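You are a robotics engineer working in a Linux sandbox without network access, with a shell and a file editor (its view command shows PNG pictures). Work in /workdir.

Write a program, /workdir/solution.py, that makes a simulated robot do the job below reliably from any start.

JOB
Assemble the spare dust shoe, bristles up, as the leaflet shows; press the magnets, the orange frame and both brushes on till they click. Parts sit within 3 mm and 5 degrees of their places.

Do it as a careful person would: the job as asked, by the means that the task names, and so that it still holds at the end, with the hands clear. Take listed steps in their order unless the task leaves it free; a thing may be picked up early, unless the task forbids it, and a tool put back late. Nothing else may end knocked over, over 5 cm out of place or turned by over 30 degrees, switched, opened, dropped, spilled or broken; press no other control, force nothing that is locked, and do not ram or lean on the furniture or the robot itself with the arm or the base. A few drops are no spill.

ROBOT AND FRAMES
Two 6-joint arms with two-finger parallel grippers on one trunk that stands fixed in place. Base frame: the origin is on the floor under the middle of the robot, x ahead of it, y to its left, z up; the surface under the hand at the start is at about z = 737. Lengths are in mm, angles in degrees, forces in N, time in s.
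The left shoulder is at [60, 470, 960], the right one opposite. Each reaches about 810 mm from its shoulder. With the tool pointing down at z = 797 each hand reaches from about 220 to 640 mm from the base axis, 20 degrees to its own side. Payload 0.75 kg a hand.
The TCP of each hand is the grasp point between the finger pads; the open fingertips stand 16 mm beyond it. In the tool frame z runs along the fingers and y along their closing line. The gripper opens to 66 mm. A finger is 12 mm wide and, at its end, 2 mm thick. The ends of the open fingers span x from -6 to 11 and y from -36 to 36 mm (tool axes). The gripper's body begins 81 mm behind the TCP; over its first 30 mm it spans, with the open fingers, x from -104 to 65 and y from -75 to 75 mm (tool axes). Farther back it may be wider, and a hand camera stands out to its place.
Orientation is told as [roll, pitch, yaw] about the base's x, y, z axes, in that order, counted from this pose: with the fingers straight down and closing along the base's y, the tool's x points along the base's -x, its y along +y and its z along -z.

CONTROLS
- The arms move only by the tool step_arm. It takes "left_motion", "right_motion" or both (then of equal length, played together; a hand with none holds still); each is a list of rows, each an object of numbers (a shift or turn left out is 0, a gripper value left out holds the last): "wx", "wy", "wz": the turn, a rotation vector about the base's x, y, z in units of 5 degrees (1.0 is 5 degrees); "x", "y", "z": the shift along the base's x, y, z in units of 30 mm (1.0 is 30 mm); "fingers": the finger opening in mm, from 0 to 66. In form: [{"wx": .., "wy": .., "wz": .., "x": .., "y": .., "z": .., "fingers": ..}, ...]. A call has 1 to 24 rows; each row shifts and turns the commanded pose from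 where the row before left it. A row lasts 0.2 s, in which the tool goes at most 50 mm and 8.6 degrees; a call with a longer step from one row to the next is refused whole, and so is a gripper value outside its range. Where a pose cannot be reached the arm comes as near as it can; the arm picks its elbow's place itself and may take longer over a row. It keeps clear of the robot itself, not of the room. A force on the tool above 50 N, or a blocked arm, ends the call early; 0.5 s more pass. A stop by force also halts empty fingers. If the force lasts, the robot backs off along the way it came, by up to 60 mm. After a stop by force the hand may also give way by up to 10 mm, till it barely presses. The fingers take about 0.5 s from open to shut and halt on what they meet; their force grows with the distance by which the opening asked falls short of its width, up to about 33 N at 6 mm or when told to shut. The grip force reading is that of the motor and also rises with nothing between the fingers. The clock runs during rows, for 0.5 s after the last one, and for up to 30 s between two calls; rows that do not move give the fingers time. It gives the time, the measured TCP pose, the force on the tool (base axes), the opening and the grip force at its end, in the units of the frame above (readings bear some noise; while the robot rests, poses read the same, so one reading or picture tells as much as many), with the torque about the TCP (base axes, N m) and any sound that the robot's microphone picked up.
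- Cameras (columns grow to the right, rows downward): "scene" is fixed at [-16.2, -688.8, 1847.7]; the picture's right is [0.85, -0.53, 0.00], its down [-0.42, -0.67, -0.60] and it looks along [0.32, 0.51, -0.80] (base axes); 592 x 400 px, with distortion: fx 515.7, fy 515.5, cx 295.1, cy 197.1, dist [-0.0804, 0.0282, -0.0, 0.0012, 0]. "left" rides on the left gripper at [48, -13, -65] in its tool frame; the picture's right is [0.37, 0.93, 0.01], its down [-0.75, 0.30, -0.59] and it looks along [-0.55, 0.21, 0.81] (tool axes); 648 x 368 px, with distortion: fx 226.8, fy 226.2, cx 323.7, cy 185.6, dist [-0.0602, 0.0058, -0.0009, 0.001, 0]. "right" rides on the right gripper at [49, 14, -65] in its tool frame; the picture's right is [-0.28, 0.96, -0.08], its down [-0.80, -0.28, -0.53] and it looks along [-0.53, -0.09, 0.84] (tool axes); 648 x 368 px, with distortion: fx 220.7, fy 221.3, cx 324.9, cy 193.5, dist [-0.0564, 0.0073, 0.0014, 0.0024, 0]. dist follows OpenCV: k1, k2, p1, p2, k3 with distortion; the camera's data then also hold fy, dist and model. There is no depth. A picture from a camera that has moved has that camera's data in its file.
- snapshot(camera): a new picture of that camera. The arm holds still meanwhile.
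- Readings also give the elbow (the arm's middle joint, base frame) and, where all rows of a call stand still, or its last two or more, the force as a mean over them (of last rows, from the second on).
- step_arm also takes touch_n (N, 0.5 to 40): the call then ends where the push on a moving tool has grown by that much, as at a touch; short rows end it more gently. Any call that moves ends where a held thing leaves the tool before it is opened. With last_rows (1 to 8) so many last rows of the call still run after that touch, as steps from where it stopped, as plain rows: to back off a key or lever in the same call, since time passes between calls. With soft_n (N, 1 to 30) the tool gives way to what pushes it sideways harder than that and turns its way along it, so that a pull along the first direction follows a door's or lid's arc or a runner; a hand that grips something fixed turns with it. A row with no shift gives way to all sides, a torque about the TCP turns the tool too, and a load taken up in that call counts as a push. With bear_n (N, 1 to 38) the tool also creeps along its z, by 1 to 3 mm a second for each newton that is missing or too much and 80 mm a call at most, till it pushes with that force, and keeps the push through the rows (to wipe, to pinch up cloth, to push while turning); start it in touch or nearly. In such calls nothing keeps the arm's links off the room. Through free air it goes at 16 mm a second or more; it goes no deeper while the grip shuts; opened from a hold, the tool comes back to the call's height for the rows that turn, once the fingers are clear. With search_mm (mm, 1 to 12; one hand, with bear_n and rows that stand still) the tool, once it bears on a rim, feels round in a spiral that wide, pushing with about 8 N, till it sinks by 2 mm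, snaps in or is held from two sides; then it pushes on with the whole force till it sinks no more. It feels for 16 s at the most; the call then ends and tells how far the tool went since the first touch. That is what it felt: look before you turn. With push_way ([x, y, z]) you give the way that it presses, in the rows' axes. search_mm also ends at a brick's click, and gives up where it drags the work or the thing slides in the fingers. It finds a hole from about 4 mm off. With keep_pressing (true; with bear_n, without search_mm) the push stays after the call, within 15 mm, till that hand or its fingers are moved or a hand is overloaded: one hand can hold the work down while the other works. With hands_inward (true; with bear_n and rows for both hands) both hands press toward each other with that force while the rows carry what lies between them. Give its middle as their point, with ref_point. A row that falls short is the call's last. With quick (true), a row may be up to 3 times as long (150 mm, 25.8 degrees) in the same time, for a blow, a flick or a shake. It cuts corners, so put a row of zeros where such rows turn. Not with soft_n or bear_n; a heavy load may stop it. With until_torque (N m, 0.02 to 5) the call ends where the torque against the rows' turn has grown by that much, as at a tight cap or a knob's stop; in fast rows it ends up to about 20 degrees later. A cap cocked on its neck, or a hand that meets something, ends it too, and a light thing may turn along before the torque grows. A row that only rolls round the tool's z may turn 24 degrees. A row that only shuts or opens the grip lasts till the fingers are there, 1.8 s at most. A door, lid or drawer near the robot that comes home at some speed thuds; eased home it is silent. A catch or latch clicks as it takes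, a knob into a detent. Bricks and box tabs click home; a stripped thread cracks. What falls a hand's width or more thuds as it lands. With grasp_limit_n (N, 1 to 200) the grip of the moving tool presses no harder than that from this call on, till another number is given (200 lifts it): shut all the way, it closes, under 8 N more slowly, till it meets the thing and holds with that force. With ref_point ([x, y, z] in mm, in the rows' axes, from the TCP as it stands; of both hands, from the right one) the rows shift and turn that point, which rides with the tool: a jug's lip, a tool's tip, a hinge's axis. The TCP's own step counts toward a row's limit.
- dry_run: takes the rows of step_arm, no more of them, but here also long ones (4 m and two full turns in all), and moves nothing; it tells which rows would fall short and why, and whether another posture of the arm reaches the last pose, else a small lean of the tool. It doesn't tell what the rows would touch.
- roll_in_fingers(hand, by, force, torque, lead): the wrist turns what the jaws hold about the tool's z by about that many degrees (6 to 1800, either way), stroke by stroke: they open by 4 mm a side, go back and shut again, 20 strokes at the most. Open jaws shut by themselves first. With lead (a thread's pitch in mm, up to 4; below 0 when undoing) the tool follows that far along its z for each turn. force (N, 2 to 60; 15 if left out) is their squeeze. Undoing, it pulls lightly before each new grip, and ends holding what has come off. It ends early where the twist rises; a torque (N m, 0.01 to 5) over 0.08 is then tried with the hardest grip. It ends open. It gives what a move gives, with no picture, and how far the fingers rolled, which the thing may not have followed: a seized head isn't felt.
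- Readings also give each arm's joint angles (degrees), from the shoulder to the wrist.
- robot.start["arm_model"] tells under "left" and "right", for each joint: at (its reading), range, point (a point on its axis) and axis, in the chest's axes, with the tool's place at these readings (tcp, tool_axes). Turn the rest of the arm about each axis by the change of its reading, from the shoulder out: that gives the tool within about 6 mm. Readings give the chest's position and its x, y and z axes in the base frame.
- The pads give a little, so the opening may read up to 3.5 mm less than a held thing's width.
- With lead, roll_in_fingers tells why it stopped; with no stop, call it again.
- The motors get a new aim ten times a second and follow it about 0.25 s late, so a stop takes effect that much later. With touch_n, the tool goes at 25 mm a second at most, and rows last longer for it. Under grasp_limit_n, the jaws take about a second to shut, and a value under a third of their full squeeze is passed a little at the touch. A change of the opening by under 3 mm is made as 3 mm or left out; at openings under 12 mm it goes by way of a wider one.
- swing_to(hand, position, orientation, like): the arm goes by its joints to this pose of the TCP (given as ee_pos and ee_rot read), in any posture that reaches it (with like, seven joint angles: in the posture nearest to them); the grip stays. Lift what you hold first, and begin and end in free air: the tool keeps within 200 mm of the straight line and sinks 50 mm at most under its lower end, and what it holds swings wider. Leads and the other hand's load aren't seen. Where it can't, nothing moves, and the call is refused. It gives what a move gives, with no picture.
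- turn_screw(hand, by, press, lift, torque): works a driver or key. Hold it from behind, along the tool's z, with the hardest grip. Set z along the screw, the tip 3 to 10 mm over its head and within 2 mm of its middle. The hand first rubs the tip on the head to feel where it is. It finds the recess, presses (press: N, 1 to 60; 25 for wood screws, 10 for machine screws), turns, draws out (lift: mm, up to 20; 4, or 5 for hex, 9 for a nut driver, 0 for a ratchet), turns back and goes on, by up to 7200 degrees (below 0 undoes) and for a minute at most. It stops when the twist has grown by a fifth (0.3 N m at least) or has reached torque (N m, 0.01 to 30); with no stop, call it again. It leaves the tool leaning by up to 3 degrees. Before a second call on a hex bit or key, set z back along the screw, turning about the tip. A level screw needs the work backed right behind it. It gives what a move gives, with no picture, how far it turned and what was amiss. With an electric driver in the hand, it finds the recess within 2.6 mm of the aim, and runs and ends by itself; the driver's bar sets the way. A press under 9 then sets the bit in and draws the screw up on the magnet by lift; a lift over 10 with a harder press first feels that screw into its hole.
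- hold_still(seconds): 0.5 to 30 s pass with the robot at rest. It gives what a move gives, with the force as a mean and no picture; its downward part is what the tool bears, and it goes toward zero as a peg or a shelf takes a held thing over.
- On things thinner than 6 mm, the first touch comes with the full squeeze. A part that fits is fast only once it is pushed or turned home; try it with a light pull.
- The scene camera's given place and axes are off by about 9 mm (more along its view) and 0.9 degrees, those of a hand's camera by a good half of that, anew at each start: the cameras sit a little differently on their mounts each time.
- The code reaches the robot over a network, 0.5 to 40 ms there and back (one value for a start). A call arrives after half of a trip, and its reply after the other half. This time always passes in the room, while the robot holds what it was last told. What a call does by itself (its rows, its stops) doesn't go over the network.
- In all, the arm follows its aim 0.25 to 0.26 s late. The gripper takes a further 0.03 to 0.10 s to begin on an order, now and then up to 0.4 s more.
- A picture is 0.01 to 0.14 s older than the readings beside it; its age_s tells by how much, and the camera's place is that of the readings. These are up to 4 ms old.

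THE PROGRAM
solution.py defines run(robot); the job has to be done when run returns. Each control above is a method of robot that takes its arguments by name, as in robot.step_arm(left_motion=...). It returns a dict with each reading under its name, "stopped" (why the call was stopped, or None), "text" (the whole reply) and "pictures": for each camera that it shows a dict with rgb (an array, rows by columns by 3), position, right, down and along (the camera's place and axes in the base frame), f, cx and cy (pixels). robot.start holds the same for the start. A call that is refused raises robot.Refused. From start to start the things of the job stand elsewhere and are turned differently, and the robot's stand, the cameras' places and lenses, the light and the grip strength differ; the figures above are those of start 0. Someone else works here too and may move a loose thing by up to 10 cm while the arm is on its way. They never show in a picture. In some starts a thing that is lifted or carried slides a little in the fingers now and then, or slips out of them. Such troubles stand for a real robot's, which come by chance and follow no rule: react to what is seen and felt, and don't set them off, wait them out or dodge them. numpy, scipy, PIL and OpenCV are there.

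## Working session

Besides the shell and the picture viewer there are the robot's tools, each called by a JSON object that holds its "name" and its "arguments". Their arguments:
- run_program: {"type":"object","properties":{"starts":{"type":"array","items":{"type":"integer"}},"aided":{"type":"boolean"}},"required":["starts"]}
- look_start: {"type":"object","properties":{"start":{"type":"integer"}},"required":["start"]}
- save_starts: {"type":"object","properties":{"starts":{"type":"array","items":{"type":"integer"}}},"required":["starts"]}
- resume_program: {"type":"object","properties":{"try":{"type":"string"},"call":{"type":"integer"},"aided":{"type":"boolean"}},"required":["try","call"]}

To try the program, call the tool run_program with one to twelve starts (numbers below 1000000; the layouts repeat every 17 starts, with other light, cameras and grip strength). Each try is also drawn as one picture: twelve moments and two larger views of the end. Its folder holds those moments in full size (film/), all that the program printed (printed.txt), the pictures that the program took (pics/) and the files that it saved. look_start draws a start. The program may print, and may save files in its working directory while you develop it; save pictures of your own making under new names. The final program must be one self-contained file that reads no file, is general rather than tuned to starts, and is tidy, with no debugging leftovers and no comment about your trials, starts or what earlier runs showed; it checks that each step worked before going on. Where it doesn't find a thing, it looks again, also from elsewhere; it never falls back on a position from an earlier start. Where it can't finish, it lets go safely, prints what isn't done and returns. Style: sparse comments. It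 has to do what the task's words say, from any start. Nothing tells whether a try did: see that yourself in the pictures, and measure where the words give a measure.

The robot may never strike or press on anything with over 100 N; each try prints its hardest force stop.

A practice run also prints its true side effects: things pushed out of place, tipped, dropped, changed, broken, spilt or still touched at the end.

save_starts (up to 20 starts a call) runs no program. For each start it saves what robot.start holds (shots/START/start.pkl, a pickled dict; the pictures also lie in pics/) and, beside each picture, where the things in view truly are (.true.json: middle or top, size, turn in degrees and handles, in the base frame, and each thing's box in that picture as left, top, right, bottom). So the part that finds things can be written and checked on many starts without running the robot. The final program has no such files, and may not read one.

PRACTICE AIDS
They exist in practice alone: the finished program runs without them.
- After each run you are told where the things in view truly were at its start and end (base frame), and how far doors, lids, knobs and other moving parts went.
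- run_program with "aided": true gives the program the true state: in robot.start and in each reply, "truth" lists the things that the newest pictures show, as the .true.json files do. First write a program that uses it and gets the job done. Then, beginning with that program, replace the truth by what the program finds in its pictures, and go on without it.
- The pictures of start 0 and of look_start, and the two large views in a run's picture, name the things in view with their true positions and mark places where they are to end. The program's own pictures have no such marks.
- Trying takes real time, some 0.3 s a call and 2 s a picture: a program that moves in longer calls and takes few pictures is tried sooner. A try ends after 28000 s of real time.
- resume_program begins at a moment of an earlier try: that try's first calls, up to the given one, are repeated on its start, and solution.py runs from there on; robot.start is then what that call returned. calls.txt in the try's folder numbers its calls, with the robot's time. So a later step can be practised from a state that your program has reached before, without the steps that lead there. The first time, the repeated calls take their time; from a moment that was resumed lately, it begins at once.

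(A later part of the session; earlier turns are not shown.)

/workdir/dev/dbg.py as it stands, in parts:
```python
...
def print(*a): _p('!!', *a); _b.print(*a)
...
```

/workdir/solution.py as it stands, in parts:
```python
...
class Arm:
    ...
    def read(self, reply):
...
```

View /tmp/a.png

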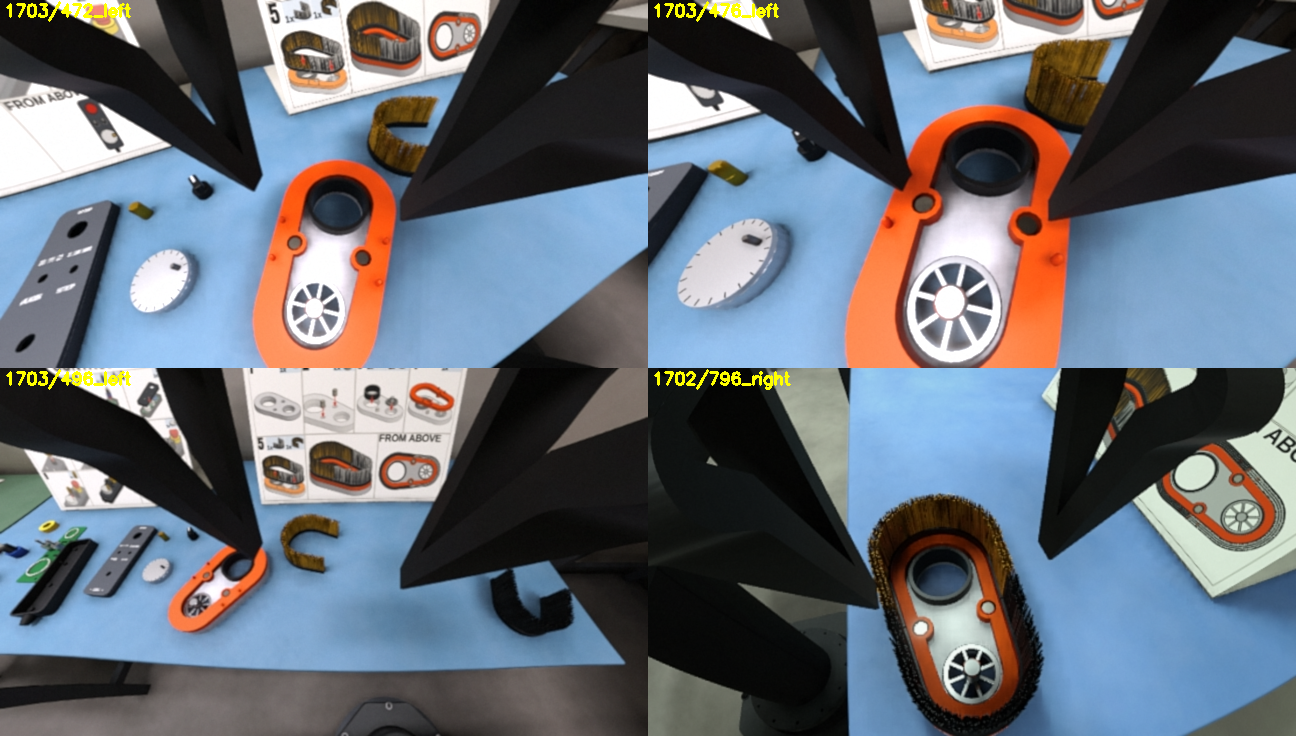

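{"name": "run_program", "arguments": {"starts": [1709,1710,1711,1712,1713,1714,1715,1716]}}

```text
start 1709: the program ran to its end; ended at 1074 s after 630 calls; force stops 0; side effects: none; picture: runs/045_start1709/film.png
truly, at the start (base frame, mm): dust shoe body middle [475.0, 80.0, 757.0], turned 74.0 degrees; spindle collar middle [322.0, 297.0, 760.0], turned 85.0 degrees; hose grille middle [340.0, -166.0, 760.0], turned 20.0 degrees; magnet plug middle [440.0, -190.0, 755.0], turned -59.0 degrees; magnet plug middle [391.0, -172.0, 755.0], turned 130.0 degrees; brush frame middle [341.0, 132.0, 758.0], turned 76.0 degrees; wide brush middle [459.0, 297.0, 771.0], turned -73.0 degrees; narrow brush middle [399.0, -105.0, 771.0], turned -88.0 degrees; selector knob middle [495.0, 459.0, 761.0], turned -48.0 degrees; crank handle middle [465.0, 489.0, 760.0], turned -74.0 degrees; jog wheel middle [353.0, 516.0, 761.0], turned -108.0 degrees; leaflet middle [710.0, 29.0, 882.0], turned -91.0 degrees; selector knob middle [555.0, 556.0, 761.0], turned -104.0 degrees
truly, at the end (base frame, mm): dust shoe body middle [462.0, 251.0, 757.0], turned 106.0 degrees; spindle collar middle [472.0, 214.0, 764.0], turned -48.0 degrees; hose grille middle [449.0, 296.0, 769.0], turned 153.0 degrees; magnet plug middle [434.0, 249.0, 766.0], turned -152.0 degrees; magnet plug middle [486.0, 264.0, 766.0], turned -72.0 degrees; brush frame middle [462.0, 251.0, 773.0], turned 106.0 degrees; wide brush middle [473.0, 211.0, 796.0], turned 106.0 degrees; narrow brush middle [449.0, 297.0, 796.0], turned 106.0 degrees; jog wheel middle [353.0, 516.0, 761.0], turned -108.0 degrees; crank handle middle [465.0, 489.0, 760.0], turned -74.0 degrees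; selector knob middle [495.0, 459.0, 761.0], turned -48.0 degrees; front shell middle [465.0, 625.0, 756.0], turned -93.0 degrees; selector knob middle [555.0, 556.0, 761.0], turned -104.0 degrees; controller case middle [450.0, 727.0, 760.0], turned -86.0 degrees
Trying again: the fingers missed the body.
The dust shoe is assembled.

start 1710: the program ran to its end; ended at 1542 s after 894 calls; force stops 0; side effects: none; picture: runs/045_start1710/film.png
truly, at the start (base frame, mm): dust shoe body middle [359.0, 104.0, 743.0], turned -107.0 degrees; spindle collar middle [236.0, 240.0, 746.0], turned -77.0 degrees; hose grille middle [259.0, -147.0, 745.0], turned -49.0 degrees; magnet plug middle [390.0, -95.0, 741.0], turned -43.0 degrees; magnet plug middle [341.0, -227.0, 741.0], turned -32.0 degrees; brush frame middle [241.0, -8.0, 743.0], turned 106.0 degrees; wide brush middle [422.0, -155.0, 756.0], turned -81.0 degrees; narrow brush middle [351.0, 263.0, 756.0], turned 103.0 degrees; leaflet middle [584.0, 57.0, 868.0], turned -84.0 degrees
truly, at the end (base frame, mm): dust shoe body middle [355.0, 107.0, 743.0], turned -114.0 degrees; spindle collar middle [370.0, 140.0, 749.0], turned 117.0 degrees; hose grille middle [338.0, 65.0, 755.0], turned 21.0 degrees; magnet plug middle [377.0, 91.0, 752.0], turned -136.0 degrees; magnet plug middle [329.0, 111.0, 752.0], turned 21.0 degrees; brush frame middle [355.0, 107.0, 758.0], turned -113.0 degrees; wide brush middle [371.0, 143.0, 781.0], turned -113.0 degrees; narrow brush middle [337.0, 65.0, 781.0], turned -113.0 degrees; crank handle middle [321.0, 451.0, 746.0], turned -81.0 degrees; selector knob middle [330.0, 502.0, 747.0], turned -113.0 degrees; jog wheel middle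 [257.0, 428.0, 746.0], turned -118.0 degrees; front shell middle [292.0, 560.0, 742.0], turned -65.0 degrees; selector knob middle [416.0, 402.0, 747.0], turned -62.0 degrees; controller case middle [227.0, 648.0, 745.0], turned -71.0 degrees; leaflet middle [507.0, 695.0, 868.0], turned -83.0 degrees; circuit board middle [263.0, 766.0, 753.0], turned -83.0 degrees
Trying again: the second magnet is not where it was.
Trying again: the right hand lost its hold.
Trying again: the wide brush is not home.
Trying again: the narrow brush is not home.
The dust shoe is assembled.

start 1711: the program ran to its end; ended at 984 s after 564 calls; force stops 0; side effects: none; picture: runs/045_start1711/film.png
truly, at the start (base frame, mm): dust shoe body middle [551.0, 54.0, 740.0], turned -96.0 degrees; spindle collar middle [373.0, 322.0, 743.0], turned 55.0 degrees; hose grille middle [377.0, -188.0, 742.0], turned 95.0 degrees; magnet plug middle [423.0, -51.0, 738.0], turned 163.0 degrees; magnet plug middle [442.0, -115.0, 738.0], turned -118.0 degrees; brush frame middle [398.0, 71.0, 740.0], turned -101.0 degrees; wide brush middle [529.0, 317.0, 754.0], turned 59.0 degrees; narrow brush middle [568.0, -120.0, 754.0], turned 85.0 degrees
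truly, at the end (base frame, mm): dust shoe body middle [465.0, 264.0, 740.0], turned 35.0 degrees; spindle collar middle [434.0, 242.0, 747.0], turned 170.0 degrees; hose grille middle [504.0, 291.0, 752.0], turned 40.0 degrees; magnet plug middle [455.0, 290.0, 749.0], turned -85.0 degrees; magnet plug middle [486.0, 245.0, 749.0], turned -137.0 degrees; brush frame middle [465.0, 264.0, 756.0], turned 35.0 degrees; wide brush middle [431.0, 240.0, 780.0], turned 35.0 degrees; narrow brush middle [505.0, 291.0, 780.0], turned 35.0 degrees; jog wheel middle [421.0, 528.0, 743.0], turned -55.0 degrees; crank handle middle [485.0, 468.0, 742.0], turned -101.0 degrees; selector knob middle [574.0, 466.0, 743.0], turned -75.0 degrees; front shell middle [548.0, 601.0, 738.0], turned -78.0 degrees; selector knob middle [598.0, 513.0, 743.0], turned -83.0 degrees
The dust shoe is assembled.

start 1712: the program ran to its end; ended at 1310 s after 812 calls; force stops 0; side effects: none; picture: runs/045_start1712/film.png
truly, at the start (base frame, mm): dust shoe body middle [425.0, 59.0, 754.0], turned -85.0 degrees; spindle collar middle [433.0, 383.0, 757.0], turned 68.0 degrees; hose grille middle [290.0, -46.0, 756.0], turned 4.0 degrees; magnet plug middle [331.0, -162.0, 752.0], turned 116.0 degrees; magnet plug middle [473.0, 202.0, 752.0], turned -138.0 degrees; brush frame middle [300.0, 94.0, 754.0], turned -90.0 degrees; wide brush middle [362.0, 289.0, 768.0], turned 40.0 degrees; narrow brush middle [396.0, -121.0, 768.0], turned -60.0 degrees; selector knob middle [500.0, 479.0, 757.0], turned -111.0 degrees; jog wheel middle [341.0, 484.0, 757.0], turned -72.0 degrees; selector knob middle [547.0, 515.0, 757.0], turned -48.0 degrees; crank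 handle middle [506.0, 546.0, 756.0], turned -39.0 degrees; leaflet middle [644.0, 98.0, 878.0], turned -94.0 degrees; front shell middle [419.0, 634.0, 752.0], turned -99.0 degrees
truly, at the end (base frame, mm): dust shoe body middle [371.0, 289.0, 754.0], turned 131.0 degrees; spindle collar middle [396.0, 260.0, 761.0], turned 29.0 degrees; hose grille middle [339.0, 325.0, 766.0], turned 131.0 degrees; magnet plug middle [387.0, 312.0, 763.0], turned -122.0 degrees; magnet plug middle [346.0, 276.0, 763.0], turned -61.0 degrees; brush frame middle [371.0, 289.0, 770.0], turned 131.0 degrees; wide brush middle [398.0, 258.0, 794.0], turned 131.0 degrees; narrow brush middle [339.0, 326.0, 794.0], turned 131.0 degrees; jog wheel middle [341.0, 484.0, 757.0], turned -72.0 degrees; front shell middle [419.0, 634.0, 752.0], turned -99.0 degrees; selector knob middle [500.0, 479.0, 757.0], turned -111.0 degrees; crank handle middle [506.0, 546.0, 756.0], turned -39.0 degrees; selector knob middle [547.0, 515.0, 757.0], turned -48.0 degrees; controller case middle [416.0, 728.0, 756.0], turned -96.0 degrees
Trying again: the narrow brush has moved.
Trying again: the grille does not go in.
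Trying again: the left hand lost its hold.
Trying again: something stands on the free table.
Trying again: the left hand lost its hold.
The dust shoe is assembled.

start 1713: the program ran to its end; ended at 863 s after 500 calls; force stops 0; side effects: none; picture: runs/045_start1713/film.png
truly, at the start (base frame, mm): dust shoe body middle [539.0, 24.0, 756.0], turned -94.0 degrees; spindle collar middle [364.0, 215.0, 759.0], turned -12.0 degrees; hose grille middle [522.0, -249.0, 759.0], turned 70.0 degrees; magnet plug middle [584.0, -116.0, 754.0], turned 118.0 degrees; magnet plug middle [441.0, -88.0, 754.0], turned 14.0 degrees; brush frame middle [362.0, 73.0, 757.0], turned -3.0 degrees; wide brush middle [507.0, 206.0, 770.0], turned -90.0 degrees; narrow brush middle [471.0, -168.0, 770.0], turned 7.0 degrees; jog wheel middle [348.0, 416.0, 759.0], turned -112.0 degrees
truly, at the end (base frame, mm): dust shoe body middle [459.0, 314.0, 756.0], turned 15.0 degrees; spindle collar middle [422.0, 304.0, 763.0], turned -44.0 degrees; hose grille middle [505.0, 327.0, 768.0], turned 150.0 degrees; magnet plug middle [458.0, 343.0, 766.0], turned -96.0 degrees; magnet plug middle [473.0, 289.0, 766.0], turned -29.0 degrees; brush frame middle [459.0, 314.0, 772.0], turned 15.0 degrees; wide brush middle [419.0, 303.0, 796.0], turned 15.0 degrees; narrow brush middle [506.0, 327.0, 796.0], turned 15.0 degrees; jog wheel middle [348.0, 416.0, 759.0], turned -112.0 degrees; crank handle middle [459.0, 483.0, 758.0], turned -96.0 degrees; front shell middle [456.0, 556.0, 754.0], turned -92.0 degrees; selector knob middle [528.0, 437.0, 759.0], turned -110.0 degrees; controller case middle [470.0, 660.0, 758.0], turned -89.0 degrees; selector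 knob middle [595.0, 411.0, 759.0], turned -43.0 degrees; circuit board middle [462.0, 766.0, 765.0], turned -83.0 degrees
The dust shoe is assembled.

start 1714: the program ran to its end; ended at 1002 s after 554 calls; force stops 0; side effects: none; picture: runs/045_start1714/film.png
truly, at the start (base frame, mm): dust shoe body middle [464.0, 112.0, 752.0], turned -116.0 degrees; spindle collar middle [291.0, 287.0, 755.0], turned -50.0 degrees; hose grille middle [388.0, -52.0, 754.0], turned 28.0 degrees; magnet plug middle [533.0, -12.0, 750.0], turned 112.0 degrees; magnet plug middle [272.0, -72.0, 750.0], turned 66.0 degrees; brush frame middle [330.0, 100.0, 752.0], turned -88.0 degrees; wide brush middle [404.0, 401.0, 766.0], turned 69.0 degrees; narrow brush middle [493.0, -157.0, 766.0], turned -142.0 degrees; crank handle middle [425.0, 491.0, 755.0], turned -57.0 degrees; selector knob middle [527.0, 462.0, 756.0], turned -139.0 degrees; jog wheel middle [327.0, 534.0, 756.0], turned -123.0 degrees; leaflet middle [669.0, 128.0, 877.0], turned -88.0 degrees; selector knob middle [520.0, 637.0, 756.0], turned -38.0 degrees; front shell middle [388.0, 651.0, 751.0], turned -97.0 degrees
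truly, at the end (base frame, mm): dust shoe body middle [435.0, 227.0, 752.0], turned -62.0 degrees; spindle collar middle [417.0, 261.0, 759.0], turned 24.0 degrees; hose grille middle [457.0, 184.0, 764.0], turned -16.0 degrees; magnet plug middle [463.0, 234.0, 761.0], turned 164.0 degrees; magnet plug middle [414.0, 209.0, 761.0], turned 28.0 degrees; brush frame middle [435.0, 227.0, 768.0], turned -63.0 degrees; wide brush middle [416.0, 265.0, 792.0], turned -63.0 degrees; narrow brush middle [458.0, 184.0, 792.0], turned -63.0 degrees; jog wheel middle [327.0, 534.0, 756.0], turned -123.0 degrees; crank handle middle [425.0, 491.0, 755.0], turned -57.0 degrees; front shell middle [388.0, 651.0, 751.0], turned -97.0 degrees; selector knob middle [527.0, 462.0, 756.0], turned -139.0 degrees; selector knob middle [520.0, 637.0, 756.0], turned -38.0 degrees; controller case middle [417.0, 775.0, 755.0], turned -96.0 degrees
Trying again: the fingers missed the body.
The dust shoe is assembled.

start 1715: the program ran to its end; ended at 908 s after 513 calls; force stops 0; side effects: none; picture: runs/045_start1715/film.png
truly, at the start (base frame, mm): dust shoe body middle [486.0, 78.0, 757.0], turned -92.0 degrees; spindle collar middle [516.0, 234.0, 760.0], turned -82.0 degrees; hose grille middle [359.0, -185.0, 759.0], turned 0.0 degrees; magnet plug middle [277.0, 92.0, 755.0], turned -71.0 degrees; magnet plug middle [577.0, 70.0, 755.0], turned 135.0 degrees; brush frame middle [354.0, 101.0, 757.0], turned -107.0 degrees; wide brush middle [512.0, 362.0, 770.0], turned -88.0 degrees; narrow brush middle [493.0, -161.0, 770.0], turned -16.0 degrees
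truly, at the end (base frame, mm): dust shoe body middle [390.0, 288.0, 757.0], turned 118.0 degrees; spindle collar middle [407.0, 255.0, 763.0], turned -151.0 degrees; hose grille middle [369.0, 329.0, 768.0], turned -22.0 degrees; magnet plug middle [411.0, 306.0, 766.0], turned -18.0 degrees; magnet plug middle [364.0, 281.0, 766.0], turned -77.0 degrees; brush frame middle [390.0, 288.0, 772.0], turned 118.0 degrees; wide brush middle [409.0, 252.0, 795.0], turned 118.0 degrees; narrow brush middle [369.0, 329.0, 795.0], turned 117.0 degrees; jog wheel middle [353.0, 495.0, 760.0], turned -35.0 degrees; front shell middle [449.0, 597.0, 756.0], turned -103.0 degrees; selector knob middle [501.0, 458.0, 761.0], turned -54.0 degrees; selector knob middle [557.0, 511.0, 761.0], turned -88.0 degrees; controller case middle [486.0, 716.0, 759.0], turned -90.0 degrees
Trying again: something stands on the free table.
The dust shoe is assembled.

start 1716: the program ran to its end; ended at 1050 s after 611 calls; force stops 0; side effects: none; picture: runs/045_start1716/film.png
truly, at the start (base frame, mm): dust shoe body middle [513.0, 18.0, 744.0], turned -100.0 degrees; spindle collar middle [390.0, 303.0, 747.0], turned 5.0 degrees; hose grille middle [400.0, -208.0, 747.0], turned 116.0 degrees; magnet plug middle [460.0, -216.0, 742.0], turned 87.0 degrees; magnet plug middle [600.0, -150.0, 742.0], turned 129.0 degrees; brush frame middle [364.0, -77.0, 745.0], turned -107.0 degrees; wide brush middle [498.0, -143.0, 758.0], turned -114.0 degrees; narrow brush middle [441.0, 180.0, 758.0], turned 57.0 degrees
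truly, at the end (base frame, mm): dust shoe body middle [378.0, 159.0, 744.0], turned -91.0 degrees; spindle collar middle [379.0, 195.0, 751.0], turned -124.0 degrees; hose grille middle [378.0, 113.0, 756.0], turned 130.0 degrees; magnet plug middle [352.0, 153.0, 753.0], turned 88.0 degrees; magnet plug middle [404.0, 152.0, 753.0], turned 26.0 degrees; brush frame middle [378.0, 159.0, 760.0], turned -91.0 degrees; wide brush middle [379.0, 198.0, 782.0], turned -91.0 degrees; narrow brush middle [377.0, 113.0, 782.0], turned -91.0 degrees; jog wheel middle [333.0, 445.0, 747.0], turned -73.0 degrees; crank handle middle [428.0, 478.0, 747.0], turned -108.0 degrees; front shell middle [428.0, 623.0, 743.0], turned -87.0 degrees; selector knob middle [503.0, 474.0, 748.0], turned -64.0 degrees; controller case middle [406.0, 713.0, 746.0], turned -91.0 degrees; selector knob middle [576.0, 494.0, 748.0], turned -93.0 degrees; circuit board middle [430.0, 774.0, 754.0], turned -85.0 degrees
Trying again: the collar has moved.
The dust shoe is assembled.
```

```bash
cd /workdir && ls -la solution.py && wc -l solution.py && python3 -c "import ast;ast.parse(open('solution.py').read());print('parses')" && grep -n "^def run" solution.py && grep -nE "open\(|pickle|imread|imwrite|truth" solution.py; ls -dlt --time-style=full-iso */ | head; ls -l --time-style=full-iso solution.py; find . -maxdepth 2 -type d \( -name '*044*' -o -name '*045*' \) -printf '%TY-%Tm-%Td %TH:%TM %p\n' | sort | head -30
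```

```text
-rw-r--r-- 1 agent agent 109425 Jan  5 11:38 solution.py
2207 solution.py
parses
2196:def run(robot):
drwxr-xr-x 179 agent agent 4096 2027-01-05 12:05:50.948063997 +0000 runs/
drwxr-xr-x   2 agent agent 4096 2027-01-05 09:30:53.839724195 +0000 dev/
drwxr-xr-x   2 agent agent 4096 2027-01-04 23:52:33.598455929 +0000 src/
drwxr-xr-x  19 agent agent 4096 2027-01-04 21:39:03.206163156 +0000 shots/
drwxr-xr-x   2 agent agent 4096 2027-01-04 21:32:46.758149397 +0000 pics/
drwxr-xr-x   3 agent agent 4096 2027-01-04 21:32:46.749186423 +0000 start0/
-rw-r--r-- 1 agent agent 109425 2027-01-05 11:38:35.248172166 +0000 solution.py
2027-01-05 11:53 ./runs/044_start1705
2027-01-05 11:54 ./runs/044_start1704
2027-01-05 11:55 ./runs/044_start1703
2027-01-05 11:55 ./runs/044_start1706
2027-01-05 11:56 ./runs/044_start1701
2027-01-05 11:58 ./runs/044_start1702
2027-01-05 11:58 ./runs/044_start1707
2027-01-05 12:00 ./runs/044_start1700
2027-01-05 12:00 ./runs/044_start1708
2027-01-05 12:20 ./runs/045_start1713
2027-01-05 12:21 ./runs/045_start1711
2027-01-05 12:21 ./runs/045_start1715
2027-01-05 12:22 ./runs/045_start1709
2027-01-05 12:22 ./runs/045_start1714
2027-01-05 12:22 ./runs/045_start1716
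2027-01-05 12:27 ./runs/045_start1712
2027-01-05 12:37 ./runs/045_start1710
```

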